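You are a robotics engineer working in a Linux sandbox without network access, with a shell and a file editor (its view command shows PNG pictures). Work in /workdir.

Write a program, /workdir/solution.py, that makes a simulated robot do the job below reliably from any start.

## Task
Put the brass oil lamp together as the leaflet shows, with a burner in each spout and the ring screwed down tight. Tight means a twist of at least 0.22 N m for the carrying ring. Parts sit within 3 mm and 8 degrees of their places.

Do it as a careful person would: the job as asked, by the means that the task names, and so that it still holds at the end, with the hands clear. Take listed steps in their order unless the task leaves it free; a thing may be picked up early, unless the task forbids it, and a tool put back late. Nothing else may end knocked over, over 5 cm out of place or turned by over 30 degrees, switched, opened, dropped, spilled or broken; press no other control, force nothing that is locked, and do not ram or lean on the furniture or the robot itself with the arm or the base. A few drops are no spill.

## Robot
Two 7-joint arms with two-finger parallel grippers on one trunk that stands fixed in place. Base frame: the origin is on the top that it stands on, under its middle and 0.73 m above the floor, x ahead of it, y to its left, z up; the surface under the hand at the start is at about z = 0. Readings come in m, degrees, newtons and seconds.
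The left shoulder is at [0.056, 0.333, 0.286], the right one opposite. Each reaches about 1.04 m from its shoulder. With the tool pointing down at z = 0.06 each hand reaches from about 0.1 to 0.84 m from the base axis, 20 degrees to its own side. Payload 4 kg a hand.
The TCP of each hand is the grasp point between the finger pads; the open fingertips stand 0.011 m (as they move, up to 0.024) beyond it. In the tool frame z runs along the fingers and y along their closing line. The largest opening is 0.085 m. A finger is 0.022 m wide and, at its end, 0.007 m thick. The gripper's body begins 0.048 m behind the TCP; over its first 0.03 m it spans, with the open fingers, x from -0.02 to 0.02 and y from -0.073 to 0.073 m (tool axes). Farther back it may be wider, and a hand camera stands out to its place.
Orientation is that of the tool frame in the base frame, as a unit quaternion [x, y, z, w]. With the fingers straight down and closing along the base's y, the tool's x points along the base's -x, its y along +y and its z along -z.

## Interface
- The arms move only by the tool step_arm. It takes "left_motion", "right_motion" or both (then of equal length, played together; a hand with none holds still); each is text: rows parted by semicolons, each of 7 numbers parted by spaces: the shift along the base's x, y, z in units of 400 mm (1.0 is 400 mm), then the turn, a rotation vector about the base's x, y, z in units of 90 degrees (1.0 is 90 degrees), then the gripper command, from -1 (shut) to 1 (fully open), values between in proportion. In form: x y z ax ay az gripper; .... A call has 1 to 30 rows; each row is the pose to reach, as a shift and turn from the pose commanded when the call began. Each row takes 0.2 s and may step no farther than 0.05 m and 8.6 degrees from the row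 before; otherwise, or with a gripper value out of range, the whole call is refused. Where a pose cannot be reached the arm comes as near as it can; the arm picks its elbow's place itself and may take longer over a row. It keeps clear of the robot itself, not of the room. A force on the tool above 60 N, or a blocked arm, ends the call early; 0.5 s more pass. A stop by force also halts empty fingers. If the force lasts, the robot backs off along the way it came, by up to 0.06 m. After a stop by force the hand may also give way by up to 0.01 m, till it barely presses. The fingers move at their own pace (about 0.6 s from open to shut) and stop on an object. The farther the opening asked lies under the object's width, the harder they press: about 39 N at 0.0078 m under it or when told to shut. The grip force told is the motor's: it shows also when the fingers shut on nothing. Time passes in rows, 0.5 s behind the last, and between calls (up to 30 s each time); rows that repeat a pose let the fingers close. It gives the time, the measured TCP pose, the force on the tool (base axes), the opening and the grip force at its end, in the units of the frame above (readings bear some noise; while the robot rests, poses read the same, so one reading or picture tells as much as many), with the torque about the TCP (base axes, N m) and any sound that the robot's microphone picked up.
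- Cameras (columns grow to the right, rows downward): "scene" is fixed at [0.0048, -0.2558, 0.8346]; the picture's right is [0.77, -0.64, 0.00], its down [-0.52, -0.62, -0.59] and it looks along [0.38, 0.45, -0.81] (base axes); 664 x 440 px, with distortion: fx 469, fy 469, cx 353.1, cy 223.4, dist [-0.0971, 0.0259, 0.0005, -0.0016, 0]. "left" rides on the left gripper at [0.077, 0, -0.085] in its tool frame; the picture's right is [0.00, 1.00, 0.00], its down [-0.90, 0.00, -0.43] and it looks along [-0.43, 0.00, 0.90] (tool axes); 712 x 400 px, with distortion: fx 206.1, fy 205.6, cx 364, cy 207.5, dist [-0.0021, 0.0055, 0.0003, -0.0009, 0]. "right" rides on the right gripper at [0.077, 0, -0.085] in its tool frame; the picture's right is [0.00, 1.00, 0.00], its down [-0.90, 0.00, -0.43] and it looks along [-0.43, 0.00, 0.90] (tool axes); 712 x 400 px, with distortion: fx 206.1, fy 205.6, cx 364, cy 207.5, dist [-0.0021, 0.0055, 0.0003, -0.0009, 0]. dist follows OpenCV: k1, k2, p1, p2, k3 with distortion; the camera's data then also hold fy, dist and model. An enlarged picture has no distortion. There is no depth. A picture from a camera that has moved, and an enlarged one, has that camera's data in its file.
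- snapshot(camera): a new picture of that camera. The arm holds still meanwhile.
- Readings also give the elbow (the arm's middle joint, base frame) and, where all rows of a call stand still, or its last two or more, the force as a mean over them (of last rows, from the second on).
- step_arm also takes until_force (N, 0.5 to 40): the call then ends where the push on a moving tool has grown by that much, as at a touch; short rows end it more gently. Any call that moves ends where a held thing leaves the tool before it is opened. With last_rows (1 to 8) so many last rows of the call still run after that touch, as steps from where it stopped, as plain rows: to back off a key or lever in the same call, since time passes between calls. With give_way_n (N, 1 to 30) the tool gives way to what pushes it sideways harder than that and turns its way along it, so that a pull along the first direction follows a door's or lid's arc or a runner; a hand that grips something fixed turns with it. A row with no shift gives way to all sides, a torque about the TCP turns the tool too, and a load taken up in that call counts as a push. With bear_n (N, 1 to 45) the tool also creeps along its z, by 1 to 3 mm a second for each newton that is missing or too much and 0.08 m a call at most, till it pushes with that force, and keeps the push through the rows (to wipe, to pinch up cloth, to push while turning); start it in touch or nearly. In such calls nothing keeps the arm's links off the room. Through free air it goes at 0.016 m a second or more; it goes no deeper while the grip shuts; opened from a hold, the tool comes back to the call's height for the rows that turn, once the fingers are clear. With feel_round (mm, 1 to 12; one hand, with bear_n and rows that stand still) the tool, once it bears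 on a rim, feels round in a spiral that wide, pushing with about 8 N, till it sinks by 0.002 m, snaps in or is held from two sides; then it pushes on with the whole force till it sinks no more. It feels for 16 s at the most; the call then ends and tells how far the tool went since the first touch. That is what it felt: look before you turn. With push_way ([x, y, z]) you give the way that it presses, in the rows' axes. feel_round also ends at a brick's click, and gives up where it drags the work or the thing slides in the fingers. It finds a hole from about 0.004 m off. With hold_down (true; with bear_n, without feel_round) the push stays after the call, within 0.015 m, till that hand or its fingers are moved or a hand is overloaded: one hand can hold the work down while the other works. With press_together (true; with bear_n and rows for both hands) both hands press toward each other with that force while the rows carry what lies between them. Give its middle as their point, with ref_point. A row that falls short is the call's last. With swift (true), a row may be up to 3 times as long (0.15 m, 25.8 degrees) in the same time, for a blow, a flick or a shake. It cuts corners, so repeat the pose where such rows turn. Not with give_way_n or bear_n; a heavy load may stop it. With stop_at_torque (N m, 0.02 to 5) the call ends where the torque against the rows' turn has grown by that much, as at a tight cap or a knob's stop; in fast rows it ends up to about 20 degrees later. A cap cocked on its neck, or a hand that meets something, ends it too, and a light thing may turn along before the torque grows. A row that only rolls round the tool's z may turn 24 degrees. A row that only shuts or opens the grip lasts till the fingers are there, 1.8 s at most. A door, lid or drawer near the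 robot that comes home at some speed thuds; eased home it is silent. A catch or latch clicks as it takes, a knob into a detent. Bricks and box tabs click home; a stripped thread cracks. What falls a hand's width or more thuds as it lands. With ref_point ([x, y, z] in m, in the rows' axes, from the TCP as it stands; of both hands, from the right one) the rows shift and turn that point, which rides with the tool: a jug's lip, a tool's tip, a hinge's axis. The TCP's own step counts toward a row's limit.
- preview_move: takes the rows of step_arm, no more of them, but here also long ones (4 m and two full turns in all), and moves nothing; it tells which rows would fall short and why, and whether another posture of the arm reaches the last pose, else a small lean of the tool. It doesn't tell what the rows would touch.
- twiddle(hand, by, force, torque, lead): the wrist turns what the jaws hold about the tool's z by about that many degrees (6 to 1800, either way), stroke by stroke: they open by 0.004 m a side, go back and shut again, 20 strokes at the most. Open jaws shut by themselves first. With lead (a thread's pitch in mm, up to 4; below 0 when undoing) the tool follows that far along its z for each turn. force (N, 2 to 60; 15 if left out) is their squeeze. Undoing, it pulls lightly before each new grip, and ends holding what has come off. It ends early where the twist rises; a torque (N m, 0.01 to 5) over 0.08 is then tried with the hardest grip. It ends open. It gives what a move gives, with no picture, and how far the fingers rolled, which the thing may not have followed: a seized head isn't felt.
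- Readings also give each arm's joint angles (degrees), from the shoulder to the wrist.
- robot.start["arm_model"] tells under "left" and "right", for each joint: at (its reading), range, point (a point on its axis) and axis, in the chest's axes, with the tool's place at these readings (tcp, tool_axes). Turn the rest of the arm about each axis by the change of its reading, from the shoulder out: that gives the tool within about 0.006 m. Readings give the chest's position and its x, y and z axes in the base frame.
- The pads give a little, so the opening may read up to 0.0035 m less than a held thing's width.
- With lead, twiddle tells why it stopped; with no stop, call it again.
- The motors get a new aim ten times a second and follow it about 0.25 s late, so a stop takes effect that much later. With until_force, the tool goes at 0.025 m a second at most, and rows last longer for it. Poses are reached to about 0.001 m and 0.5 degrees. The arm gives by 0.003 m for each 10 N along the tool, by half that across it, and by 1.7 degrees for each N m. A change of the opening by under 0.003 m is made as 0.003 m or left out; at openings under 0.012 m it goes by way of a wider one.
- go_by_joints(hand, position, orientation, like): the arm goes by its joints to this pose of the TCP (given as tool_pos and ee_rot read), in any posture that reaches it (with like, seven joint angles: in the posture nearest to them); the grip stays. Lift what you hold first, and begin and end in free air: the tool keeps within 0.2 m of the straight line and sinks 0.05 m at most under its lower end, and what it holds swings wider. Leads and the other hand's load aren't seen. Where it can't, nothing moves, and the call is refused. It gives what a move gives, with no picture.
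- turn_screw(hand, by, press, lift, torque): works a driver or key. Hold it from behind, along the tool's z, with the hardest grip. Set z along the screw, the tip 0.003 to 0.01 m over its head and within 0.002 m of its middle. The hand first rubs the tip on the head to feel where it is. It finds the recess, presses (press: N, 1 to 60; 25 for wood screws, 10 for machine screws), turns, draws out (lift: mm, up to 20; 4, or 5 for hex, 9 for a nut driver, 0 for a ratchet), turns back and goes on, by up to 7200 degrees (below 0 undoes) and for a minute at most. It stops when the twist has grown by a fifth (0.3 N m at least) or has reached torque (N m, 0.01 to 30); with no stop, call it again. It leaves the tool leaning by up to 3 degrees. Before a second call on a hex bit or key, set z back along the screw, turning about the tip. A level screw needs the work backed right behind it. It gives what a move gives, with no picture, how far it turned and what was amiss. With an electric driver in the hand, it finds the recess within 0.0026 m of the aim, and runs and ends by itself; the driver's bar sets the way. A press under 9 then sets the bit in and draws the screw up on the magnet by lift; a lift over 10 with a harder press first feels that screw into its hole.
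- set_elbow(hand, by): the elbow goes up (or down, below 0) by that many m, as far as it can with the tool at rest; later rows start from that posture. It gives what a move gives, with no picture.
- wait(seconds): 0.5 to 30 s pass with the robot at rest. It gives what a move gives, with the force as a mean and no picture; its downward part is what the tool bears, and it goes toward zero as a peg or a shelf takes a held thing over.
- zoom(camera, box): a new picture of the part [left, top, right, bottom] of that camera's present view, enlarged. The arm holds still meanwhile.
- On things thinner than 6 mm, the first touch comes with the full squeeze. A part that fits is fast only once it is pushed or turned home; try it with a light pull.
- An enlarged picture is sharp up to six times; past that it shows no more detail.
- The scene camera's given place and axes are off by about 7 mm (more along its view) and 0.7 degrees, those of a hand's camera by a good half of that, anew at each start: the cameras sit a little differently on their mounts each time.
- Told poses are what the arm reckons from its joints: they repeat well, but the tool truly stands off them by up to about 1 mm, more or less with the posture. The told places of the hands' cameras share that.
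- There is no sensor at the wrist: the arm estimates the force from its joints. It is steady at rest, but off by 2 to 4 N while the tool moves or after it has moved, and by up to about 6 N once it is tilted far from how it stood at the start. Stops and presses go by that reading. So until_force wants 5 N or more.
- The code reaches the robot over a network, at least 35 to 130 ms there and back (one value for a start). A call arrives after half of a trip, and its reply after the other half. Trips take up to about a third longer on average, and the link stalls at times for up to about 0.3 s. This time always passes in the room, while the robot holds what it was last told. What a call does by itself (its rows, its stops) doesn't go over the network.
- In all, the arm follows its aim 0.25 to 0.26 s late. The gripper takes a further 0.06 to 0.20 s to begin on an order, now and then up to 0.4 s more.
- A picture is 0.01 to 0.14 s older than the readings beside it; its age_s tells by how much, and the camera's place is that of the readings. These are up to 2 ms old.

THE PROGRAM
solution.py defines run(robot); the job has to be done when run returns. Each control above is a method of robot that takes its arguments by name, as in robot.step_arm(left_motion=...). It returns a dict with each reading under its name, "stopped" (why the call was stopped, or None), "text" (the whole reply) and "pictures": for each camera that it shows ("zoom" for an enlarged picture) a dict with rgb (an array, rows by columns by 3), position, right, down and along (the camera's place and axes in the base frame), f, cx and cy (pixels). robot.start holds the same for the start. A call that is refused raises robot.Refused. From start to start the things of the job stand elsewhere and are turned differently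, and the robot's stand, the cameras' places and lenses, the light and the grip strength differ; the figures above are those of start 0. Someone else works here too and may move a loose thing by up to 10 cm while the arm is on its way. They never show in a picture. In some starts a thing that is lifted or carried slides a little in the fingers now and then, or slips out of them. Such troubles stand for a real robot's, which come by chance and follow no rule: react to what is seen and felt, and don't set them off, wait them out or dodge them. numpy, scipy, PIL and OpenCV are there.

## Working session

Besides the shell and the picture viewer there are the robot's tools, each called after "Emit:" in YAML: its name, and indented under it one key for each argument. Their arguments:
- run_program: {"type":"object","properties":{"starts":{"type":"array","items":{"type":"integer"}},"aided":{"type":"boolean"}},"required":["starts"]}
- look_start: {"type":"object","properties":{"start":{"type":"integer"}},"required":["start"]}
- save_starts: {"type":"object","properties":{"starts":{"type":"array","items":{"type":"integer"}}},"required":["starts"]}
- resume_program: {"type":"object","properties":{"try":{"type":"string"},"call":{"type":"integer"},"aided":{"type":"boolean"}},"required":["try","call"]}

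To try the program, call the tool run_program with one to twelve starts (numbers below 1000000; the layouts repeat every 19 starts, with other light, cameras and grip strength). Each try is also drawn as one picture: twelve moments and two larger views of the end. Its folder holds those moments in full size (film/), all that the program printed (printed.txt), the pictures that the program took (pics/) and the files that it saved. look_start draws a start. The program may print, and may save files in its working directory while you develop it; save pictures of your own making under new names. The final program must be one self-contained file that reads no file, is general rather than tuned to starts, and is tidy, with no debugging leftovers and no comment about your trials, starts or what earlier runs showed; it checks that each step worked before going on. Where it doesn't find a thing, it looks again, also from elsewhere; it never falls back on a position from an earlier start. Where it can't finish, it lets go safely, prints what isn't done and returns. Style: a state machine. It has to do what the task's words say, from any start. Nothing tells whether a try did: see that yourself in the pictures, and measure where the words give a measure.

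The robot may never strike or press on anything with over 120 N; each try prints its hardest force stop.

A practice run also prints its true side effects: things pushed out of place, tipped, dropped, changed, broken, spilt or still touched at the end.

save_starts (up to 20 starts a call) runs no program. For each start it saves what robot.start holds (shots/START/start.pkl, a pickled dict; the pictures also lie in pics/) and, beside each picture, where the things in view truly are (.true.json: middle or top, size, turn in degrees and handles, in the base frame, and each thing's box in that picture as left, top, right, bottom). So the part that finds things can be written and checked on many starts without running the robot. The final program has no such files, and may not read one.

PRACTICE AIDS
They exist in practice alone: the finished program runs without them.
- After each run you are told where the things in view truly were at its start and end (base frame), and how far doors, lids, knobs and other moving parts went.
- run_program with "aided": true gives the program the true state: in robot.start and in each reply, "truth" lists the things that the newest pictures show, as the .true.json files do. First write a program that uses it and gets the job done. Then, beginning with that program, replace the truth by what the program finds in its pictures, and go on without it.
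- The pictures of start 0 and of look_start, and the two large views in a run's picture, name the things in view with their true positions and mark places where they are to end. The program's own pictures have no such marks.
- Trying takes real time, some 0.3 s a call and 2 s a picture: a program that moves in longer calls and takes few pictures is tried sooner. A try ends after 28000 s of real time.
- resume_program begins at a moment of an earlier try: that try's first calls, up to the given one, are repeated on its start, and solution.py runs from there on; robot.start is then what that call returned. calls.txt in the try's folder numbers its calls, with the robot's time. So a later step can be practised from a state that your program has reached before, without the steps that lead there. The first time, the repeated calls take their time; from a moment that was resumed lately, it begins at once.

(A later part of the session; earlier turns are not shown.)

Emit:
run_program:
  starts: [63,64,65,66,67,68,69,70]

```text
start 63: the program ran to its end; ended at 1083 s after 548 calls; force stops 0; side effects: none; picture: runs/043_start63/film.png
truly, at the start (base frame, m): lamp foot middle [0.378, 0.158, 0.111], turned 112.0 degrees; lamp font middle [0.368, 0.395, 0.039], turned -166.0 degrees; wick burner middle [0.28, 0.028, 0.017], turned 25.0 degrees; wick burner middle [0.224, -0.098, 0.017], turned -157.0 degrees; wick burner middle [0.336, 0.051, 0.008], turned 177.0 degrees; wick burner middle [0.34, -0.06, 0.023], turned -90.0 degrees; font dome middle [0.529, 0.427, 0.028], turned 58.0 degrees; shade holder middle [0.322, -0.177, 0.024], turned -178.0 degrees; carrying ring middle [0.389, -0.062, 0.024], turned -154.0 degrees; burner board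 middle [0.385, -0.06, 0.013], turned -90.0 degrees; lamp leaflet middle [0.606, 0.15, 0.133], turned -90.0 degrees; pegged board middle [0.385, 0.36, 0.013], turned -90.0 degrees
truly, at the end (base frame, m): lamp foot middle [0.379, 0.159, 0.111], turned 111.0 degrees; lamp font middle [0.379, 0.159, 0.123], turned 177.0 degrees; wick burner middle [0.375, 0.093, 0.141], turned 44.0 degrees; wick burner middle [0.445, 0.156, 0.141], turned -67.0 degrees; wick burner middle [0.382, 0.225, 0.141], turned 59.0 degrees; wick burner middle [0.313, 0.162, 0.141], turned -58.0 degrees; font dome middle [0.379, 0.16, 0.166], turned 20.0 degrees; shade holder middle [0.379, 0.16, 0.21], turned 177.0 degrees; carrying ring middle [0.379, 0.159, 0.241], turned -9.0 degrees
end t=1083 mounted=8 tight=True troubles=[]

start 64: the program ran to its end; ended at 1064 s after 548 calls; force stops 0; side effects: none; picture: runs/043_start64/film.png
truly, at the start (base frame, m): lamp foot middle [0.36, -0.168, 0.111], turned -168.0 degrees; lamp font middle [0.271, 0.069, 0.039], turned -7.0 degrees; wick burner middle [0.285, -0.308, 0.023], turned -90.0 degrees; wick burner middle [0.136, -0.363, 0.017], turned -3.0 degrees; wick burner middle [0.379, -0.272, 0.017], turned 32.0 degrees; wick burner middle [0.308, -0.497, 0.017], turned 72.0 degrees; font dome middle [0.565, 0.145, 0.016], turned -71.0 degrees; shade holder middle [0.429, -0.432, 0.04], turned 138.0 degrees; carrying ring middle [0.309, -0.375, 0.024], turned -88.0 degrees; burner board middle [0.385, -0.36, 0.013], turned -90.0 degrees; lamp leaflet middle [0.606, -0.15, 0.133], turned -90.0 degrees; pegged board middle [0.385, 0.06, 0.013], turned -90.0 degrees
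truly, at the end (base frame, m): lamp foot middle [0.361, -0.168, 0.111], turned -168.0 degrees; lamp font middle [0.361, -0.168, 0.123], turned -60.0 degrees; wick burner middle [0.394, -0.225, 0.141], turned -131.0 degrees; wick burner middle [0.418, -0.135, 0.141], turned 149.0 degrees; wick burner middle [0.304, -0.201, 0.141], turned 58.0 degrees; wick burner middle [0.328, -0.111, 0.141], turned -161.0 degrees; font dome middle [0.361, -0.168, 0.166], turned 120.0 degrees; shade holder middle [0.36, -0.168, 0.21], turned -144.0 degrees; carrying ring middle [0.361, -0.168, 0.241], turned -44.0 degrees
end t=1064 mounted=8 tight=True troubles=[]

start 65: the program ran to its end; ended at 998 s after 513 calls; force stops 0; side effects: none; picture: runs/043_start65/film.png
truly, at the start (base frame, m): lamp foot middle [0.379, -0.13, 0.111], turned 112.0 degrees; lamp font middle [0.296, 0.099, 0.039], turned -127.0 degrees; wick burner middle [0.285, -0.308, 0.023], turned -90.0 degrees; wick burner middle [0.173, -0.368, 0.017], turned 58.0 degrees; wick burner middle [0.281, -0.259, 0.008], turned 1.0 degrees; wick burner middle [0.343, -0.524, 0.017], turned 140.0 degrees; font dome middle [0.502, 0.118, 0.036], turned -119.0 degrees; shade holder middle [0.486, -0.472, 0.022], turned -133.0 degrees; carrying ring middle [0.309, -0.364, 0.024], turned 111.0 degrees; burner board middle [0.385, -0.36, 0.013], turned -90.0 degrees; lamp leaflet middle [0.606, -0.15, 0.133], turned -90.0 degrees; pegged board middle [0.385, 0.06, 0.013], turned -90.0 degrees
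truly, at the end (base frame, m): lamp foot middle [0.38, -0.13, 0.111], turned 112.0 degrees; lamp font middle [0.379, -0.13, 0.123], turned -83.0 degrees; wick burner middle [0.388, -0.196, 0.141], turned -100.0 degrees; wick burner middle [0.371, -0.064, 0.141], turned -153.0 degrees; wick burner middle [0.444, -0.121, 0.141], turned 78.0 degrees; wick burner middle [0.313, -0.138, 0.141], turned -134.0 degrees; font dome middle [0.38, -0.13, 0.166], turned -169.0 degrees; shade holder middle [0.38, -0.13, 0.21], turned -173.0 degrees; carrying ring middle [0.38, -0.13, 0.241], turned -52.0 degrees
end t=997 mounted=8 tight=True troubles=[]

start 66: the program ran to its end; ended at 1509 s after 895 calls; force stops 0; side effects: none; picture: runs/043_start66/film.png
truly, at the start (base frame, m): lamp foot middle [0.319, 0.1, 0.111], turned -60.0 degrees; lamp font middle [0.269, 0.377, 0.039], turned 125.0 degrees; wick burner middle [0.231, -0.058, 0.023], turned -90.0 degrees; wick burner middle [0.15, -0.06, 0.017], turned -65.0 degrees; wick burner middle [0.312, 0.018, 0.008], turned -14.0 degrees; wick burner middle [0.322, -0.255, 0.017], turned 173.0 degrees; font dome middle [0.416, 0.31, 0.036], turned -90.0 degrees; shade holder middle [0.418, -0.205, 0.031], turned 38.0 degrees; carrying ring middle [0.374, -0.105, 0.024], turned -151.0 degrees; burner board middle [0.331, -0.11, 0.013], turned -90.0 degrees; lamp leaflet middle [0.552, 0.1, 0.133], turned -90.0 degrees; pegged board middle [0.33, 0.31, 0.013], turned -90.0 degrees
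truly, at the end (base frame, m): lamp foot middle [0.319, 0.101, 0.111], turned -60.0 degrees; lamp font middle [0.319, 0.1, 0.123], turned 2.0 degrees; wick burner middle [0.322, 0.035, 0.141], turned -84.0 degrees; wick burner middle [0.385, 0.102, 0.141], turned -25.0 degrees; wick burner middle [0.254, 0.098, 0.141], turned 88.0 degrees; wick burner middle [0.317, 0.166, 0.141], turned -103.0 degrees; font dome middle [0.318, 0.101, 0.166], turned -121.0 degrees; shade holder middle [0.318, 0.101, 0.21], turned 92.0 degrees; carrying ring middle [0.319, 0.101, 0.241], turned -1.0 degrees
end t=1508 mounted=8 tight=True troubles=['set_down: the shade holder had to be put down']

start 67: the program ran to its end; ended at 2416 s after 1129 calls; force stops 0; side effects: none; picture: runs/043_start67/film.png
truly, at the start (base frame, m): lamp foot middle [0.405, -0.082, 0.111], turned -88.0 degrees; lamp font middle [0.322, 0.132, 0.039], turned -32.0 degrees; wick burner middle [0.285, -0.208, 0.023], turned -90.0 degrees; wick burner middle [0.18, -0.307, 0.017], turned 128.0 degrees; wick burner middle [0.235, -0.185, 0.008], turned -89.0 degrees; wick burner middle [0.34, -0.26, 0.023], turned -90.0 degrees; font dome middle [0.521, 0.256, 0.028], turned -180.0 degrees; shade holder middle [0.445, -0.26, 0.04], turned -90.0 degrees; carrying ring middle [0.361, -0.349, 0.015], turned -106.0 degrees; burner board middle [0.385, -0.26, 0.013], turned -90.0 degrees; lamp leaflet middle [0.606, -0.05, 0.133], turned -90.0 degrees; pegged board middle [0.385, 0.16, 0.013], turned -90.0 degrees
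truly, at the end (base frame, m): lamp foot middle [0.405, -0.082, 0.111], turned -88.0 degrees; lamp font middle [0.405, -0.082, 0.123], turned -2.0 degrees; wick burner middle [0.402, -0.148, 0.141], turned -151.0 degrees; wick burner middle [0.339, -0.079, 0.141], turned 103.0 degrees; wick burner middle [0.384, -0.171, 0.008], turned 80.0 degrees; wick burner middle [0.408, -0.016, 0.141], turned -80.0 degrees; font dome middle [0.405, -0.082, 0.166], turned 111.0 degrees; shade holder middle [0.404, -0.082, 0.21], turned -92.0 degrees; carrying ring middle [0.405, -0.082, 0.241], turned -41.0 degrees
end t=2416 mounted=7 tight=True troubles=['check: a burner is not on the lamp', 'plan: no way to grip the burner', 'plan: no way to grip the burner', 'plan: no way to grip the burner', 'plan: no way to grip the burner', 'plan: no way to grip the burner', 'plan: no way to grip the burner', 'plan: no way to grip the burner', 'plan: no way to grip the burner', 'plan: no way to grip the burner', 'plan: no way to grip the burner', 'plan: no way to grip the burner', 'plan: no way to grip the burner', 'plan: no way to grip the burner']

start 68: the program ran to its end; ended at 1251 s after 661 calls; force stops 0; side effects: none; picture: runs/043_start68/film.png
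truly, at the start (base frame, m): lamp foot middle [0.404, 0.143, 0.111], turned -20.0 degrees; lamp font middle [0.297, 0.419, 0.039], turned 71.0 degrees; wick burner middle [0.251, 0.021, 0.017], turned 139.0 degrees; wick burner middle [0.185, -0.024, 0.017], turned -45.0 degrees; wick burner middle [0.32, 0.062, 0.008], turned -171.0 degrees; wick burner middle [0.3, -0.201, 0.017], turned 51.0 degrees; font dome middle [0.45, 0.319, 0.036], turned -23.0 degrees; shade holder middle [0.405, -0.035, 0.04], turned 79.0 degrees; carrying ring middle [0.435, -0.171, 0.008], turned -149.0 degrees; burner board middle [0.385, -0.06, 0.013], turned -90.0 degrees; pegged board middle [0.385, 0.36, 0.013], turned -90.0 degrees; lamp leaflet middle [0.606, 0.15, 0.133], turned -90.0 degrees
truly, at the end (base frame, m): lamp foot middle [0.405, 0.144, 0.111], turned -21.0 degrees; lamp font middle [0.405, 0.145, 0.123], turned 8.0 degrees; wick burner middle [0.34, 0.135, 0.141], turned 174.0 degrees; wick burner middle [0.395, 0.21, 0.141], turned 37.0 degrees; wick burner middle [0.414, 0.08, 0.141], turned 70.0 degrees; wick burner middle [0.47, 0.154, 0.141], turned 11.0 degrees; font dome middle [0.406, 0.144, 0.166], turned -41.0 degrees; shade holder middle [0.405, 0.144, 0.21], turned 98.0 degrees; carrying ring middle [0.405, 0.144, 0.241], turned -15.0 degrees
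end t=1250 mounted=8 tight=True troubles=['aim: a part slipped out of the left hand', 'set_down: the ring had to be put down', 'pick: the ring is not where it was']

start 69: the program ran to its end; ended at 1194 s after 591 calls; force stops 0; side effects: none; picture: runs/043_start69/film.png
truly, at the start (base frame, m): lamp foot middle [0.397, 0.125, 0.111], turned 12.0 degrees; lamp font middle [0.337, 0.358, 0.039], turned 108.0 degrees; wick burner middle [0.293, 0.003, 0.008], turned 12.0 degrees; wick burner middle [0.205, -0.174, 0.017], turned 19.0 degrees; wick burner middle [0.34, -0.058, 0.023], turned -90.0 degrees; wick burner middle [0.34, -0.11, 0.023], turned -90.0 degrees; font dome middle [0.47, 0.31, 0.036], turned -90.0 degrees; shade holder middle [0.419, -0.212, 0.029], turned -28.0 degrees; carrying ring middle [0.305, -0.248, 0.008], turned -40.0 degrees; burner board middle [0.385, -0.11, 0.013], turned -90.0 degrees; lamp leaflet middle [0.606, 0.1, 0.133], turned -90.0 degrees; pegged board middle [0.385, 0.31, 0.013], turned -90.0 degrees
truly, at the end (base frame, m): lamp foot middle [0.398, 0.127, 0.111], turned 11.0 degrees; lamp font middle [0.397, 0.128, 0.123], turned 110.0 degrees; wick burner middle [0.42, 0.066, 0.141], turned 3.0 degrees; wick burner middle [0.336, 0.106, 0.141], turned 141.0 degrees; wick burner middle [0.46, 0.151, 0.141], turned -81.0 degrees; wick burner middle [0.375, 0.19, 0.141], turned -53.0 degrees; font dome middle [0.398, 0.127, 0.166], turned -127.0 degrees; shade holder middle [0.398, 0.128, 0.21], turned -71.0 degrees; carrying ring middle [0.398, 0.127, 0.241], turned -23.0 degrees
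end t=1193 mounted=8 tight=True troubles=['pick: the ring is not where it was']

start 70: the program ran to its end; ended at 1006 s after 537 calls; force stops 0; side effects: none; picture: runs/043_start70/film.png
truly, at the start (base frame, m): lamp foot middle [0.396, 0.146, 0.111], turned -40.0 degrees; lamp font middle [0.296, 0.385, 0.039], turned -28.0 degrees; wick burner middle [0.285, -0.008, 0.023], turned -90.0 degrees; wick burner middle [0.17, -0.117, 0.017], turned -65.0 degrees; wick burner middle [0.431, 0.028, 0.017], turned 91.0 degrees; wick burner middle [0.309, -0.173, 0.017], turned -93.0 degrees; font dome middle [0.456, 0.396, 0.036], turned 31.0 degrees; shade holder middle [0.422, -0.109, 0.04], turned 8.0 degrees; carrying ring middle [0.359, -0.183, 0.008], turned -137.0 degrees; lamp leaflet middle [0.606, 0.15, 0.133], turned -90.0 degrees; pegged board middle [0.385, 0.36, 0.013], turned -90.0 degrees; burner board middle [0.385, -0.06, 0.013], turned -90.0 degrees
truly, at the end (base frame, m): lamp foot middle [0.396, 0.147, 0.111], turned -41.0 degrees; lamp font middle [0.396, 0.147, 0.123], turned 1.0 degrees; wick burner middle [0.33, 0.145, 0.141], turned -46.0 degrees; wick burner middle [0.394, 0.213, 0.141], turned 13.0 degrees; wick burner middle [0.397, 0.081, 0.141], turned 97.0 degrees; wick burner middle [0.462, 0.148, 0.141], turned -37.0 degrees; font dome middle [0.395, 0.147, 0.166], turned -10.0 degrees; shade holder middle [0.395, 0.147, 0.21], turned 1.0 degrees; carrying ring middle [0.396, 0.147, 0.241], turned 162.0 degrees
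end t=1006 mounted=8 tight=True troubles=[]
```

```bash
cd /workdir && for s in 63 64 65 66 67 68 69 70; do echo "== $s"; grep -n "rise" runs/043_start$s/log.txt | awk '{print $NF}' | tr -d ']' | tr '\n' ' '; echo; grep "turned" runs/043_start$s/log.txt | tail -1; done
```

```text
== 63
[0.09 0.12 0.12 0.14 0.12 0.12 0.12 0.09 0.06 [-0.07 0.02 0.08 -0.05 0.09 -0.03  0.08 0.04 [-0.2  0.05 0.06 0.05 0.01 -0.01  -0.05 -0.07 -0.09 -0.06 -0.17 -0.15 -0.12 -0.02  0.12 0.07 0.04 0.03 0.13 0.17 0.33 0.36  
1060.2 1251 537    turned 3  total 1457 z 274.8 wrist 63 [-1.1 -2.1 18.8] [0.06 0.09 0.52] 0.0081
== 64
[-0.08 -0.06 -0.06 -0.07 -0.12  -0.13 -0.17 -0.22 [-0.08 -0.11 -0.02 -0.05  -0.16 -0.08 -0.04 -0.02 0.08 -0.07 -0.07 0.07 -0.03 0.07 0.07 0.09 0.21 0.05 0.08 0.21 0.16  0.16 0.35 0.31 0.35 0.46 
1031.1 1147 532    turned 3  total 1462 z 274.9 wrist 74 [-6.3  1.1 17.2] [0.03 0.43 0.36] 0.0081
== 65
[0.06 -0.03 -0.01 0.07 -0.09 -0.07 0.07 -0.17 0.07  0.04 -0.11    0.01 -0.08 0.08  0.26 0.02 0.05 0.29 0.27 0.38 0.19 0.52 0.59 
 966.3 1039 500    turned 3  total 1463 z 276.0 wrist 86 [-5.8 -0.8 20.3] [-0.21  0.15  0.58] 0.008
== 66
[-0.18 -0.15 0.01 -0.12 -0.18 -0.08 -0.11 0.03 0.03 -0.04 -0.02 0.03 -0.07 -0.06 -0.04  0.02 -0.06 0.12 0.06 0.15 0.12 0.17 0.33 0.39 0.38 
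1480.8 1816 880    turned 3  total 1457 z 277.2 wrist 63 [ 0.3 -6.  17.3] [0.22 0.41 0.36] 0.0079
== 67
[0.03 0.01 -0.03 -0.17 -0.07 -0.02 -0.03 0.05 -0.01 0.04 -0.06 -0.03 -0.03 -0.08 -0.05 0.01 0.09 0.05 0.15 0.09 0.16 0.26 0.19  0.34 0.42 0.48 
1120.7 1237 561    turned 3  total 1459 z 273.4 wrist 77 [-4.  -3.3 16.4] [ 0.02 -0.1   0.51] 0.008
== 68
[-0.09 -0.01 -0.04 -0.12 -0.08 -0.07 -0.06 -0.06 -0.13 -0.15 0.01 0.03 0.01 0.09 0.09 0.08 -0.03 0.06 0.18  -0.04 0.05 0.08 0.12 0.02 0.12 0.25 0.15 0.21 0.24 0.27 0.34 0.39 0.44 
1211.1 1330 642    turned 3  total 1456 z 273.9 wrist 68 [-3.1 -3.6 16.6] [-0.2   0.02  0.52] 0.0084
== 69
[0.01 0.05 -0.02 -0.09 0.07 -0.05 -0.01 -0.08 -0.03 -0.06 -0.05 0.04 0.06 0.08 -0.04 0.04 0.17 -0.02 -0.05 0.18 0.15 0.08  0.24 0.33 0.31 0.3 0.53 0.53 
1154.5 1267 572    turned 3  total 1465 z 274.6 wrist 76 [-7.4 -0.9 16.1] [-0.08 -0.26  0.45] 0.0083
== 70
[-0.07 -0.06 0.03  -0.11 -0.11 -0.07  -0.01 [-0.14 -0.15  -0.19 -0.14 -0.09 -0.18 -0.22 -0.05 [-0.04 -0.11 -0.19 -0.14 -0.11 -0.06 -0.11 -0.05 -0.03 0.01 -0.04 0.07 -0.08 0.13 0.09 -0.04 -0.04 0.04 0.05 0.24 0.22 0.27 0.24 0.19 0.25 0.39 0.46 
 970.8 1096 522    turned 3  total 1459 z 271.5 wrist 73 [ 2.1 -2.6 17.6] [0.05 0.14 0.31] 0.0084
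```

```bash
cd /workdir && grep -n "" runs/043_start67/log.txt | grep -v "rise" | awk 'BEGIN{p=0} /gauge/{p=1} p{print}' | cut -c1-200 | head -150
```

```text
409: 926.5  908 476    gauge 3.2
410: 936.8  922 481    stopped: touch [403.85 -81.62 278.6 ] [ 0.4  1.6 -0.5] 0.0076
411: 936.8  922 481    lower 0.0 -> 4.5 [0.91 0.07] [ 0.4  1.6 -0.5] [-0.2  -0.09 -0.03]
412: 936.8  922 481 == SCREW
413: 940.4  930 482    turned 70  total 70 z 278.2 wrist -46 [ 1.9  0.  12.4] [0.27 0.17 0.18] 0.0076
414: 940.4  930 482 == SCREW
415: 944.4  934 485    before [-0.5 -0.8 -0.3]
416: 945.9  936 486    regrip [ 0.9 -1.3  0.2]
417: 953.7  953 487    turned 177  total 247 z 277.9 wrist 120 [ 0.3  0.3 11.6] [-0.13 -0.06  0.05] 0.0076
418: 953.7  953 487 == SCREW
419: 963.9  960 491    before [-0.1  0.  -1. ]
420: 965.7  962 492    regrip [ 2.3 -0.3 -0.6]
421: 973.6  980 493    turned 178  total 426 z 276.9 wrist 120 [ 3.4  1.1 12.1] [-0.07  0.29  0.02] 0.0076
422: 973.6  980 493 == SCREW
423: 983.9  986 497    before [-1.1  1.  -1.4]
424: 985.5  988 498    regrip [ 0.   0.9 -1. ]
425: 992.9 1005 499    turned 180  total 605 z 276.8 wrist 119 [ 3.1  0.3 10.6] [-0.07  0.05  0.1 ] 0.0076
426: 992.9 1005 499 == SCREW
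427:1003.1 1012 503    before [ 0.5 -1.4 -1.4]
428:1005.0 1014 504    regrip [ 0.7 -0.2 -1.4]
429:1010.8 1029 505    turned 180  total 785 z 276.9 wrist 119 [-1.1  0.3 10.7] [ 0.23 -0.02 -0.04] 0.0076
430:1010.8 1029 505 == SCREW
431:1020.8 1035 509    before [-0.9  0.4 -1.9]
432:1022.2 1037 510    regrip [-1.2  0.1 -1.7]
433:1030.8 1060 511    turned 180  total 965 z 275.0 wrist 119 [-0.6 -1.7 12.6] [0.03 0.05 0.03] 0.0076
434:1030.8 1060 511 == SCREW
435:1041.0 1067 515    before [-0.7 -0.2 -2.5]
436:1042.4 1070 516    regrip [ 0.7  0.1 -2.1]
437:1050.3 1094 517    turned 179  total 1144 z 275.3 wrist 119 [ 0.5 -2.2 11. ] [ 0.23 -0.08  0.02] 0.0076
438:1050.3 1094 517 == SCREW
439:1060.7 1102 521    before [-1.3 -1.  -1.2]
440:1062.3 1105 522    regrip [ 1.   0.3 -0.8]
441:1070.2 1128 523    turned 180  total 1324 z 273.9 wrist 118 [ 0.4  0.7 10.4] [0.2  0.1  0.03] 0.0076
442:1070.2 1128 523 == SCREW
443:1080.6 1138 527    before [-0.1  0.1 -2.2]
444:1082.4 1142 528    regrip [ 0.8 -0.1 -1.5]
445:1084.8 1150 529    turned 56  total 1380 z 275.6 wrist 2 [-2.8 -1.5 11.9] [-0.06 -0.07  0.05] 0.008
446:1084.8 1150 529 == SCREW
447:1088.8 1154 532    before [-0.6 -0.3 -2.7]
448:1090.9 1157 533    regrip [ 0.8 -2.3 -2.8]
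449:1090.9 1157 533 == TIGHTEN
450:1094.1 1165 535    turned 3  total 1382 z 274.7 wrist 4 [-4.1 -5.7 17.9] [-0.01 -0.07  0.06] 0.0076
452:1095.1 1168 536    turned 3  total 1385 z 274.6 wrist 7 [-4.1 -5.4 18.6] [-0.04  0.08  0.04] 0.0076
454:1096.1 1171 537    turned 3  total 1388 z 274.6 wrist 10 [-4.1 -6.3 18.7] [ 0.07 -0.12  0.  ] 0.0076
456:1097.1 1174 538    turned 3  total 1391 z 274.5 wrist 13 [-3.9 -5.1 19.4] [-0.16 -0.03 -0.15] 0.0076
458:1098.2 1178 539    turned 3  total 1394 z 274.4 wrist 16 [-3.4 -5.9 19.7] [-0.04  0.12 -0.04] 0.0076
460:1099.2 1180 540    turned 3  total 1397 z 274.4 wrist 18 [-3.5 -5.3 18.4] [-0.09  0.09  0.01] 0.0076
462:1100.2 1183 541    turned 3  total 1400 z 274.3 wrist 22 [-1.9 -3.8 18.4] [-0.06  0.24  0.  ] 0.0076
464:1101.2 1186 542    turned 3  total 1403 z 274.2 wrist 24 [-4.6 -5.  18.8] [-0.06 -0.04  0.08] 0.0076
466:1102.2 1189 543    turned 3  total 1406 z 274.2 wrist 27 [-4.2 -3.2 18.3] [-0.07 -0.06  0.02] 0.0076
468:1103.2 1192 544    turned 3  total 1409 z 274.1 wrist 30 [-4.4 -3.2 19.1] [-0.08 -0.09  0.06] 0.0076
470:1104.2 1195 545    turned 3  total 1412 z 274.0 wrist 33 [-4.1 -2.9 18.8] [-0.14 -0.05 -0.04] 0.0076
472:1105.2 1197 546    turned 3  total 1415 z 273.9 wrist 35 [-2.9 -3.3 17.5] [-0.17  0.01 -0.01] 0.0076
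474:1106.2 1200 547    turned 3  total 1418 z 273.9 wrist 38 [-2.6 -2.2 17.4] [-0.18  0.09 -0.01] 0.0076
476:1107.2 1203 548    turned 3  total 1421 z 273.9 wrist 41 [-3.2 -2.3 18.1] [-0.15 -0.09 -0.06] 0.0076
478:1108.2 1206 549    turned 3  total 1424 z 273.8 wrist 44 [-3.1 -3.1 17.3] [-0.14 -0.06 -0.03] 0.0076
480:1109.3 1209 550    turned 3  total 1427 z 273.8 wrist 47 [-3.  -3.5 16.9] [-0.02 -0.04  0.03] 0.0076
482:1110.3 1211 551    turned 3  total 1430 z 273.8 wrist 50 [-3.5 -4.  16.3] [ 0.16 -0.1   0.11] 0.0076
484:1111.3 1214 552    turned 3  total 1433 z 273.7 wrist 52 [-2.  -4.2 16.9] [0.14 0.05 0.07] 0.0076
486:1112.3 1217 553    turned 3  total 1436 z 273.7 wrist 55 [-2.8 -3.7 16.3] [ 0.08 -0.02  0.17] 0.0076
488:1113.4 1219 554    turned 3  total 1439 z 273.7 wrist 58 [-2.4 -3.7 17.1] [-0.01  0.01  0.11] 0.0076
490:1114.6 1222 555    turned 3  total 1442 z 273.6 wrist 60 [-2.7 -3.8 17.1] [-0.02 -0.14  0.18] 0.008
492:1115.5 1225 556    turned 3  total 1445 z 273.6 wrist 64 [-2.5 -4.9 17.6] [0.18 0.   0.28] 0.008
494:1116.6 1227 557    turned 3  total 1448 z 273.5 wrist 66 [-2.7 -4.  17.9] [ 0.15 -0.07  0.21] 0.008
496:1117.6 1230 558    turned 3  total 1451 z 273.5 wrist 69 [-2.1 -4.3 17.2] [0.   0.05 0.32] 0.008
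498:1118.6 1232 559    turned 3  total 1454 z 273.5 wrist 72 [-2.8 -3.9 17.1] [-0.19 -0.21  0.36] 0.008
500:1119.6 1235 560    turned 3  total 1456 z 273.4 wrist 74 [-3.5 -3.2 17.1] [ 0.05 -0.01  0.45] 0.008
502:1120.7 1237 561    turned 3  total 1459 z 273.4 wrist 77 [-4.  -3.3 16.4] [ 0.02 -0.1   0.51] 0.008
504:1125.1 1241 563 == CHECK
505:1130.9 1245 566   travel right 9 2 0.0 [ -5.  29.  11.  92. -49.  80. -57.] miss 1 None
506:1134.9 1249 570   travel right 6 2 1.1 [-11.   1.  14. 131. -42.  76. -44.] miss 2 None
507:1144.9 1255 575   travel right 34 1 0.9 [ 58.  29. -43.  97.  51.  98.  38.] miss 3 None
508:1144.9 1256 576    refit foot 0.88 0.93 [1.1  0.72 1.47] 0.0 deg
509:1144.9 1256 576       lamp [1.1  0.72 1.47] 0.0 deg
510:1144.9 1257 576    on lamp? font 0.90 0.96 [404.18 -81.24 100.44] -2
511:1144.9 1257 576    on lamp? burner 0.09 0.06 [470.79 -84.29 124.03] -2
512:1144.9 1257 576    on lamp? burner 0.89 0.90 [406.74 -15.36 123.65] 87
513:1144.9 1257 576    on lamp? burner 0.82 0.92 [338.18 -78.66 123.68] 178
514:1144.9 1257 576       leaning? 0.49 [0.41 2.9  4.84] 23
515:1144.9 1257 576    on lamp? burner 0.86 0.86 [ 401.05 -147.22  123.88] -92
516:1144.9 1258 576    on lamp? dome 0.76 0.96 [403.76 -81.58 145.67] 0
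517:1144.9 1258 576    on lamp? shade holder 0.90 0.90 [403.74 -81.11 185.79] -92
518:1144.9 1258 576    on lamp? ring 0.89 0.95 [404.37 -81.45 209.67] -41
519:1144.9 1258 576 TROUBLE a burner is not on the lamp
520:1144.9 1258 576 == RECOVER
521:1151.7 1262 578 == SURVEY
522:1158.1 1266 580   travel right 20 0 0.1 [-2. -9. -2. 94. -0. 95. -1.] miss 1 None
523:1162.1 1270 585   travel right 6 0 0.2 [ 20.  14. -22.  71.   5.  96. -41.] miss 1 None
524:1166.6 1274 590   travel right 13 0 0.0 [-30.   8.  25.  84.  -4.  88.  10.] miss 1 None
525:1170.4 1277 592   travel left 7 0 0.1 [ 1. -9. -0. 94.  0. 95. -2.] miss 1 None
526:1173.4 1280 597   travel left 6 0 0.2 [ 22.  14. -20.  71.   4.  96. -40.] miss 1 None
527:1181.0 1287 602   travel left 25 0 0.7 [ 54.  41. -45.  60.  53.  89.  88.] miss 1 None
528:1184.9 1290 606   travel left 5 1 1.0 [ 23.  -2. -57. 129.  59.  37.  85.] miss 3 None
529:1197.0 1297 609   travel left 50 0 0.0 [  22.   29.   -5.   71.  -21.   69. -111.] miss 1 None
530:1197.0 1298 610    refit foot 0.90 0.93 [-1.04 -0.11  0.03] 0.1 deg
531:1197.0 1298 610       lamp [-1.04 -0.11  0.03] 0.0 deg
532:1197.0 1298 610    on lamp? font 0.96 0.99 [403.04 -81.74 100.72] -3
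533:1197.0 1298 610    on lamp? burner 0.30 0.15 [469.58 -84.72 124.29] -3
534:1197.0 1298 610    on lamp? burner 0.76 0.85 [405.96 -15.5  124.46] 87
535:1197.0 1299 610       leaning? 0.57 [-1.1  -2.04  4.56] 21
536:1197.0 1299 610    on lamp? burner 0.79 0.89 [337.37 -78.81 124.61] 177
537:1197.0 1299 610       leaning? 0.58 [-0.   -3.07  4.93] 23
538:1197.0 1299 610    on lamp? burner 0.89 0.84 [ 399.95 -147.64  124.49] -93
539:1197.0 1299 610    on lamp? dome 0.91 0.98 [402.95 -81.65 145.98] 0
540:1197.0 1300 610    on lamp? shade holder 0.87 0.82 [402.95 -81.78 186.22] -92
541:1197.0 1300 610    on lamp? ring 0.94 0.95 [403.37 -81.63 210.64] -41
542:1197.0 1302 610 found burner [ 382.8  -172.92    9.54] 85
543:1197.0 1302 610 == CHOOSE
544:1206.1 1307 611   travel left 17 0 0.0 [-32.   8.  22.  85.  -3.  87.   9.] miss 1 None
545:1212.1 1311 614   travel right 10 8 0.5 [  7.  23.  -7. 127.   6.  30.  11.] miss 1 None
546:1218.9 1316 618   travel right 16 7 1.1 [  7.  22. -10. 130.   7.  29.  97.] miss 1 None
547:1218.9 1316 619 inspect burner [np.float64(0.89)] [ 383.83 -171.09    7.06] 90.6
548:1218.9 1316 619 == PLAN
549:1218.9 1321 619    grip burner 16 cost 92.5 right gap [ 2.45 -6.09] [ 83.   1.   3.  -5. 276. 161.] cover 0.59
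550:1218.9 1322 619    grip burner 16 cost 81.2 right gap [ 3.37 -3.53] [-89.   0.   2.  -4.  94.  70.] cover 0.47
551:1218.9 1324 619    grip burner 16 cost 97.6 right gap [-6.52  1.59] [ 81.   1.   3.  -4. 247. 128.] cover 0.68
552:1218.9 1326 619    grip burner 16 cost 79.2 right gap [ 1.56 -2.84] [ 90.   1.   2.  -3. 272.  87.] cover 0.44
553:1218.9 1329 619    grip burner 34 cost 62.0 right gap [-1.26  3.87] [-148.    0.    5.   -9.  185.   41.] cover 0.48
554:1218.9 1331 619    grip burner 34 cost 62.6 right gap [-1.28  4.08] [-92.   0.   5.  -9. 128. 252.] cover 0.45
555:1218.9 1332 619    grip burner 34 cost 64.8 right gap [-1.5   4.76] [143.   0.   4.  -9. 253.  23.] cover 0.44
556:1218.9 1334 619    grip burner 34 cost 64.5 right gap [-1.47  2.88] [122.   0.   6.  -9. 275. 235.] cover 0.49
557:1218.9 1338 619    grip burner 16 cost 85.4 right gap [ 1.16 -4.63] [ 87.   1.   3.  -2. 273.  88.] cover 0.80
558:1218.9 1339 619    grip burner 16 cost 81.4 right gap [ 3.78 -3.22] [-91.   0.   2.  -5.  94. 358.] cover 0.42
559:1218.9 1341 619    grip burner 16 cost 82.4 right gap [ 1.75 -3.71] [ 89.   1.   2.  -3. 273. 179.] cover 0.58
560:1218.9 1343 619    grip burner 16 cost 80.8 right gap [ 3.29 -3.31] [-89.   0.   2.  -4.  94. 138.] cover 0.41
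561:1218.9 1346 619    grip burner 34 cost 55.1 right gap [-0.68  5.36] [ 42.   0.   3.  -9. 355. 321.] cover 0.51
562:1218.9 1347 619    grip burner 34 cost 54.1 right gap [-0.64  4.3 ] [ 32.   0.   4.  -9. 366. 309.] cover 0.56
563:1218.9 1349 619    grip burner 34 cost 50.4 right gap [-0.24  4.77] [-45.   0.   4.  -9.  82. 395.] cover 0.46
564:1218.9 1350 619    grip burner 34 cost 56.2 right gap [-0.46  5.2 ] [-51.   0.   4.  -9.  86. 149.] cover 0.39
565:1218.9 1354 619    grip burner 16 cost 82.8 right gap [ 1.9  -4.14] [ 88.   1.   3.  -3. 273.  94.] cover 0.65
566:1218.9 1356 619    grip burner 16 cost 95.2 right gap [ 2.44 -6.27] [-87.   0.   2.  -4. 102.  20.] cover 0.56
567:1218.9 1358 619    grip burner 16 cost 86.9 right gap [ 3.25 -4.54] [ 88.   1.   2.  -6. 276. 206.] cover 0.43
568:1218.9 1359 619    grip burner 16 cost 84.6 right gap [ 1.83 -4.44] [-84.   0.   2.  -4.  94. 354.] cover 0.46
569:1218.9 1364 619    grip burner 34 cost 52.8 right gap [-0.61  4.91] [173.   0.   4.  -8. 224. -20.] cover 0.66
570:1218.9 1365 619    grip burner 34 cost 45.5 right gap [0.18 5.87] [-98.   0.   3.  -9. 135. 246.] cover 0.39
571:1218.9 1367 619    grip burner 34 cost 39.4 right gap [0.57 5.21] [42.  0.  4. -9. -5. -3.] cover 0.38
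572:1218.9 1368 619    grip burner 34 cost 42.4 right gap [0.28 5.29] [-44.   0.   4.  -9.  81. 150.] cover 0.45
573:1218.9 1368 619 TROUBLE no way to grip the burner
574:1218.9 1368 619 == RECOVER
575:1253.9 1384 621 == SURVEY
576:1259.6 1387 623   travel right 17 0 0.1 [-12. -10. -11.  95.  -2.  95.   1.] miss 1 None
577:1262.7 1390 628   travel right 6 0 0.3 [ 14.  15. -33.  71.   8.  96. -44.] miss 2 None
578:1267.4 1394 633   travel right 13 0 0.0 [-38.   8.  16.  84.  -2.  87.   8.] miss 1 None
579:1271.5 1396 635   travel left 7 0 0.1 [ -7. -10.  -7.  94.  -1.  96.  -1.] miss 1 None
580:1274.7 1400 640   travel left 6 0 0.2 [ 17.  14. -28.  71.   7.  96. -43.] miss 1 None
581:1282.2 1406 645   travel left 25 0 1.0 [ 52.  44. -53.  60.  59.  93.  85.] miss 1 None
582:1285.0 1409 647   travel left 6 0 0.1 [  6.  12. -66. 104.  38.  67.  95.] miss 2 None
583:1294.6 1415 652   travel left 33 1 0.1 [  0.  37. -18.  75. -33.  84. -67.] miss 2 None
584:1294.6 1416 653    refit foot 0.95 0.95 [ 0.16 -0.32  0.37] 0.3 deg
585:1294.6 1416 653       lamp [ 0.16 -0.32  0.37] 0.0 deg
```

View /workdir/runs/043_start67/film.png

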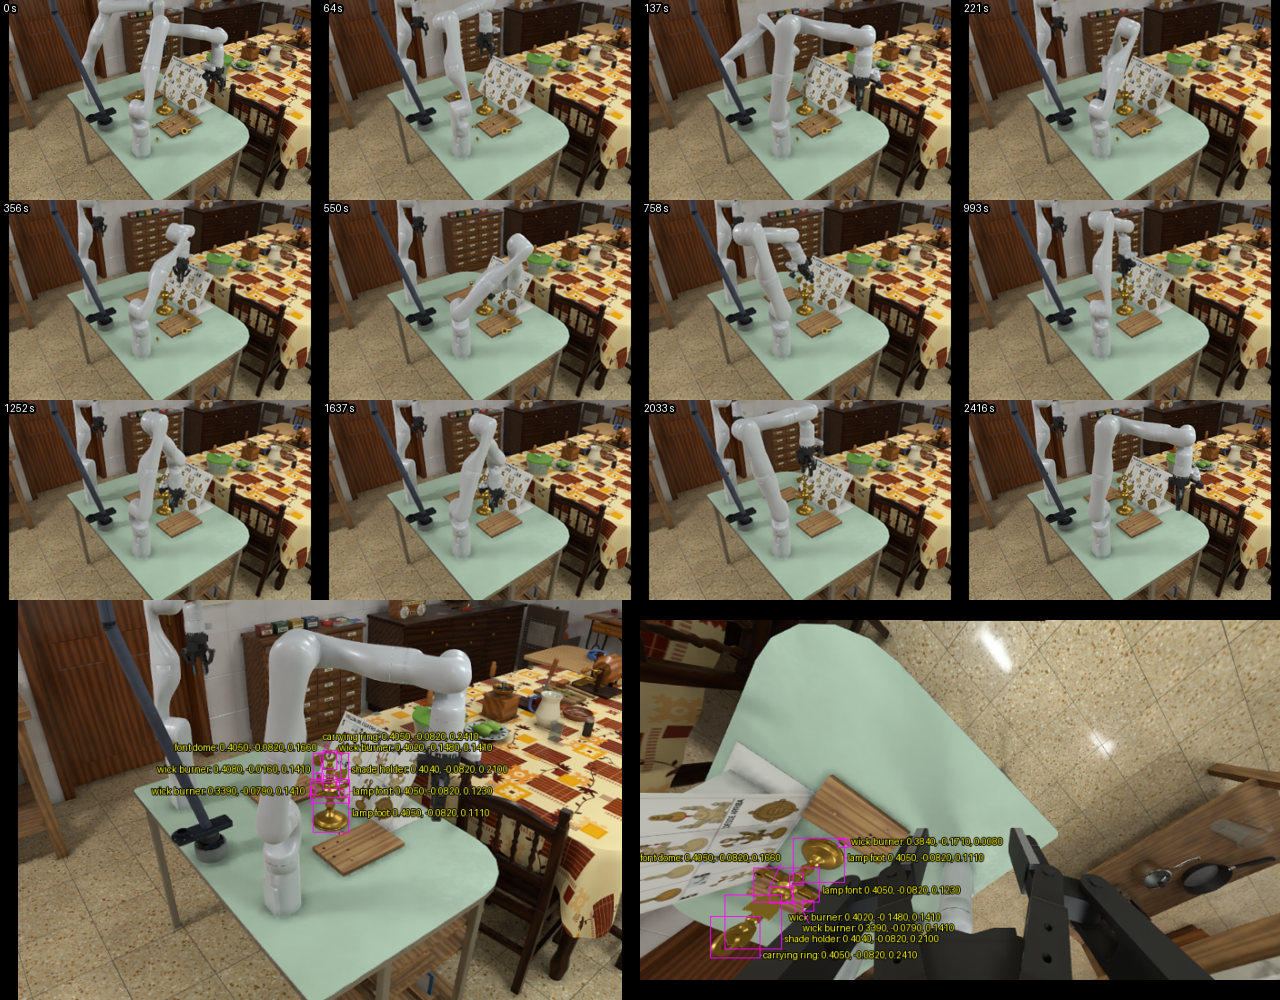

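```bash
cd /workdir && grep -n "on lamp? burner\|leaning\|== RELEASE\|^.*plan " runs/043_start67/log.txt | head -50 | cut -c1-150; ls runs/043_start67/film; sed -n 395,409p runs/043_start67/log.txt | cut -c1-170
```

```text
42: 126.0  138  65 plan font True left 1.2 [403.75 -81.98  99.81] 0
71: 187.0  219 104 == RELEASE
78: 208.7  237 113    on lamp? burner 0.38 0.26 [469.32 -82.6  124.21] -0
79: 208.7  237 113    on lamp? burner 0.34 0.20 [402.52 -15.34 124.49] 90
80: 208.7  237 113    on lamp? burner 0.29 0.25 [335.39 -82.24 124.72] 180
81: 208.7  237 113    on lamp? burner 0.37 0.21 [ 402.38 -149.13  124.49] -90
93: 225.0  262 122 plan burner True left 9.9 [469.31 -82.5  124.48] 0
111: 287.0  323 150 == RELEASE
118: 311.9  342 159    on lamp? burner 0.95 0.91 [469.19 -83.14 124.02] -1
119: 311.9  342 159    on lamp? burner 0.29 0.12 [403.22 -15.5  124.42] 89
120: 311.9  342 159    on lamp? burner 0.39 0.25 [335.95 -80.99 124.69] 179
121: 311.9  342 159    on lamp? burner 0.33 0.18 [ 401.98 -148.53  124.66] -91
130: 327.8  357 168 plan burner True right 3.1 [403.86 -15.68 124.56] 0
147: 374.3  407 194 == RELEASE
155: 397.7  425 204    on lamp? burner 0.96 0.89 [469.65 -83.51 123.74] -1
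156: 397.7  426 204    on lamp? burner 0.87 0.94 [405.12 -15.19 123.56] 89
157: 397.7  426 204    on lamp? burner 0.29 0.14 [336.86 -80.2  124.13] 179
158: 397.7  426 204    on lamp? burner 0.18 0.08 [ 402.08 -148.21  124.02] -91
168: 414.9  443 216 plan burner True right 3.6 [337.23 -79.91 124.39] 0
185: 459.7  474 240 == RELEASE
192: 480.0  486 249    on lamp? burner 0.89 0.87 [470.19 -83.89 124.07] -1
193: 480.0  486 249    on lamp? burner 0.85 0.90 [405.58 -15.83 123.71] 89
194: 480.0  486 249    on lamp? burner 0.23 0.06 [337.62 -80.32 124.22] 179
195: 480.0  486 249    on lamp? burner 0.91 0.89 [ 402.6  -148.05  124.06] -91
203: 502.2  500 258 plan burner True right 3.8 [337.65 -80.38 124.46] 0
221: 549.8  534 284 == RELEASE
228: 571.7  549 293    on lamp? burner 0.86 0.89 [469.76 -83.46 124.  ] -1
229: 571.7  549 293    on lamp? burner 0.85 0.91 [405.36 -15.65 123.67] 89
230: 571.7  549 293    on lamp? burner 0.86 0.91 [338.2  -80.09 123.7 ] 179
231: 571.7  549 293    on lamp? burner 0.89 0.89 [ 402.8  -148.    124.01] -91
240: 582.0  558 298 plan dome True left 1.0 [403.89 -81.9  146.02] 0
261: 630.4  600 324 == RELEASE
268: 651.8  613 333    on lamp? burner 0.87 0.90 [468.78 -83.65 124.22] -1
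269: 651.8  614 333    on lamp? burner 0.76 0.86 [404.42 -15.76 124.39] 89
270: 651.8  614 333       leaning? 0.52 [-1.51 -2.1   4.45] 22
271: 651.8  614 333    on lamp? burner 0.86 0.88 [336.88 -79.97 124.76] 179
272: 651.8  614 333    on lamp? burner 0.96 0.89 [ 401.38 -147.71  124.25] -91
282: 671.5  630 342 plan shade holder True right 1.8 [402.69 -81.95 186.25] 0
311: 750.2  731 391 == RELEASE
318: 770.3  744 400    on lamp? burner 0.93 0.86 [470.05 -83.44 123.93] -1
319: 770.3  744 400    on lamp? burner 0.84 0.88 [405.54 -15.67 123.81] 89
320: 770.3  744 400    on lamp? burner 0.78 0.88 [338.16 -80.   123.83] 179
321: 770.3  744 400       leaning? 0.52 [ 0.03 -2.46  4.65] 23
322: 770.3  745 400    on lamp? burner 0.87 0.86 [ 403.09 -147.78  124.09] -91
341: 782.8  776 404 plan ring False right 11.6 [ 368.3  -470.47    9.94] 82
356: 828.0  811 420 == RELEASE
363: 837.5  819 426 plan ring False right 5.3 [ 400.   -490.47    0.  ] 0
385: 874.4  851 447 == RELEASE
392: 883.4  858 453 plan ring True right 0.4 [404.05 -81.78 210.12] 0
511:1144.9 1257 576    on lamp? burner 0.09 0.06 [470.79 -84.29 124.03] -2
00_0s.png
01_64s.png
02_137s.png
03_221s.png
04_356s.png
05_550s.png
06_758s.png
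07_993s.png
08_1252s.png
09_1637s.png
10_2033s.png
11_2416s.png
 890.4  863 456    refit ring 0.90 0.94 [-0.21 -0.25  0.04] 0.1 deg
 892.3  865 458    refit ring 0.95 0.93 [-0.05 -0.2  -0.08] 0.1 deg
 896.0  867 460    at grip [-0.26 -0.42  0.17] mm [-0.14 -0.17 -0.16] deg [ 0.6 -1.3  0.4]
 897.2  868 461    shut 0.008 31.3 [ 0.6 -1.3  0.6] [-0.12 -0.45  0.07] mm [-0.09 -0.06 -0.16] deg
 899.6  871 463    in hand ring 0.95 [-0.04  0.08 -0.02] mm [-0.11 -0.28 -0.02] deg 0.008
 899.6  871 463 == AIM
 899.6  871 463    seat cost 1.8 [404.05 -81.78 210.12]
 911.8  888 467   travel right 43 2 0.1 [ 17.  19. -26.  86.   8.  77. 114.] miss 1 None
 921.1  901 473    refit foot 0.92 0.91 [-0.64 -0.1  -1.7 ] 0.2 deg
 921.1  901 473       lamp [-1.   -0.29 -1.7 ] 0.0 deg
 921.1  902 474    in hand ring 0.90 [-0.52 -0.26  4.64] mm [ 0.1   1.84 -0.31] deg 0.0076
 921.1  902 474 == INSERT
 926.5  908 476    stopped: touch [405.45 -74.02 286.1 ] [-0.7  0.4  0.2] 0.0076
 926.5  908 476    lower 3.0 -> 15.2 [2.61 7.52] [-0.7  0.4  0.2] [0.06 0.01 0.11]
 926.5  908 476    gauge 3.2
```

```bash
cd /workdir && grep -n "on lamp? shade\|on lamp? font\|in hand shade\|== RELEASE\|plan shade" runs/043_start64/log.txt | cut -c1-150; grep "turned" runs/043_start64/log.txt | cut -c1-130 | head -12
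```

```text
61: 152.4  168  86 == RELEASE
67: 171.0  183  95    on lamp? font 0.96 1.00 [ 360.36 -168.79  100.93] -60
96: 226.4  238 129 == RELEASE
102: 239.8  251 137    on lamp? font 0.94 1.00 [ 359.94 -168.95  100.8 ] -59
135: 338.9  349 173 == RELEASE
142: 366.9  370 184    on lamp? font 0.94 0.99 [ 359.69 -170.35  101.33] -59
172: 414.6  419 210 == RELEASE
178: 433.3  433 220    on lamp? font 0.93 1.00 [ 360.08 -168.9   100.99] -59
208: 485.1  473 252 == RELEASE
214: 504.3  484 261    on lamp? font 0.95 1.00 [ 360.26 -168.69  100.97] -59
248: 563.5  541 292 == RELEASE
254: 585.7  557 301    on lamp? font 0.97 1.00 [ 359.95 -168.68  101.02] -59
260: 585.7  561 301    on lamp? shade holder 0.18 0.15 [ 360.05 -169.28  187.12] -10
268: 601.0  573 308 plan shade holder True right 1.5 [ 359.98 -168.89  186.72] 0
275: 617.8  587 320    in hand shade holder 0.86 [-0.42 -0.28 -0.4 ] mm [ 0.23 -0.2  -0.51] deg 0.0248
281: 632.6  604 328    in hand shade holder 0.87 [-0.04  0.05  1.33] mm [-0.18 -0.26 -4.64] deg 0.0248
285: 640.1  611 332    in hand shade holder 0.86 [ 0.04 -0.28 -0.21] mm [-0.11  0.23 -0.05] deg 0.0248
291: 648.6  628 339    in hand shade holder 0.86 [ 0.05  0.21 -0.08] mm [-0.08  0.09  0.01] deg 0.0248
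295: 656.2  639 347    in hand shade holder 0.87 [ 0.01 -0.02 -0.25] mm [-0.06  0.07  0.02] deg 0.0248
298: 661.8  643 349 == RELEASE
304: 679.8  655 357    on lamp? font 0.96 0.99 [ 360.05 -168.84  100.93] -59
311: 679.8  656 357    on lamp? shade holder 0.90 0.77 [ 360.3  -168.46  186.51] -149
348: 739.5  716 383 == RELEASE
370: 777.3  744 404 == RELEASE
521:1050.3 1162 544    on lamp? font 0.94 1.00 [ 360.64 -168.93  101.02] -60
528:1050.3 1163 544    on lamp? shade holder 0.88 0.83 [ 360.51 -169.11  186.51] -144
 837.7  806 437    turned 70  total 70 z 273.6 wrist -55 [-3.6 -0.8 12.1] [-0.08  0.04  0.09] 0.0077
 846.0  818 442    turned 40  total 110 z 280.1 wrist -15 [ 0.9 -1.1  0.6] [ 0.09  0.07 -0.05] 0.0081
 849.1  826 444    turned 3  total 113 z 280.0 wrist -13 [-3.1 -3.  17.5] [-0.07  0.23 -0.08] 0.0081
 850.1  828 445    turned 3  total 116 z 280.0 wrist -9 [-3.  -2.4 18.3] [-0.05  0.22 -0.06] 0.0081
 851.1  831 446    turned 3  total 119 z 280.0 wrist -7 [-2.7 -2.6 17.2] [-0.03  0.35 -0.06] 0.0081
 852.1  833 447    turned 3  total 122 z 280.0 wrist -3 [-2.3 -2.8 18.3] [ 0.01  0.4  -0.07] 0.0081
 853.1  836 448    turned 3  total 125 z 280.0 wrist -0 [-4.  -2.9 18.8] [ 0.07  0.11 -0.12] 0.0081
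 854.1  839 449    turned 3  total 128 z 280.0 wrist 3 [-3.2 -1.8 18.4] [-0.21  0.25 -0.1 ] 0.0081
 855.1  841 450    turned 3  total 131 z 280.0 wrist 5 [-3.  -2.1 18.4] [-0.23  0.3  -0.13] 0.0081
 856.1  844 451    turned 3  total 134 z 279.9 wrist 8 [-3.  -1.6 18.7] [-0.19  0.36 -0.17] 0.0081
 857.1  846 452    turned 3  total 137 z 279.9 wrist 11 [-1.6 -2.2 18.8] [-0.1   0.58 -0.25] 0.0081
 867.6  866 457    turned 119  total 256 z 279.7 wrist 128 [-4.4  4.9 11.8] [ 0.01  0.1  -0.04] 0.0081
```

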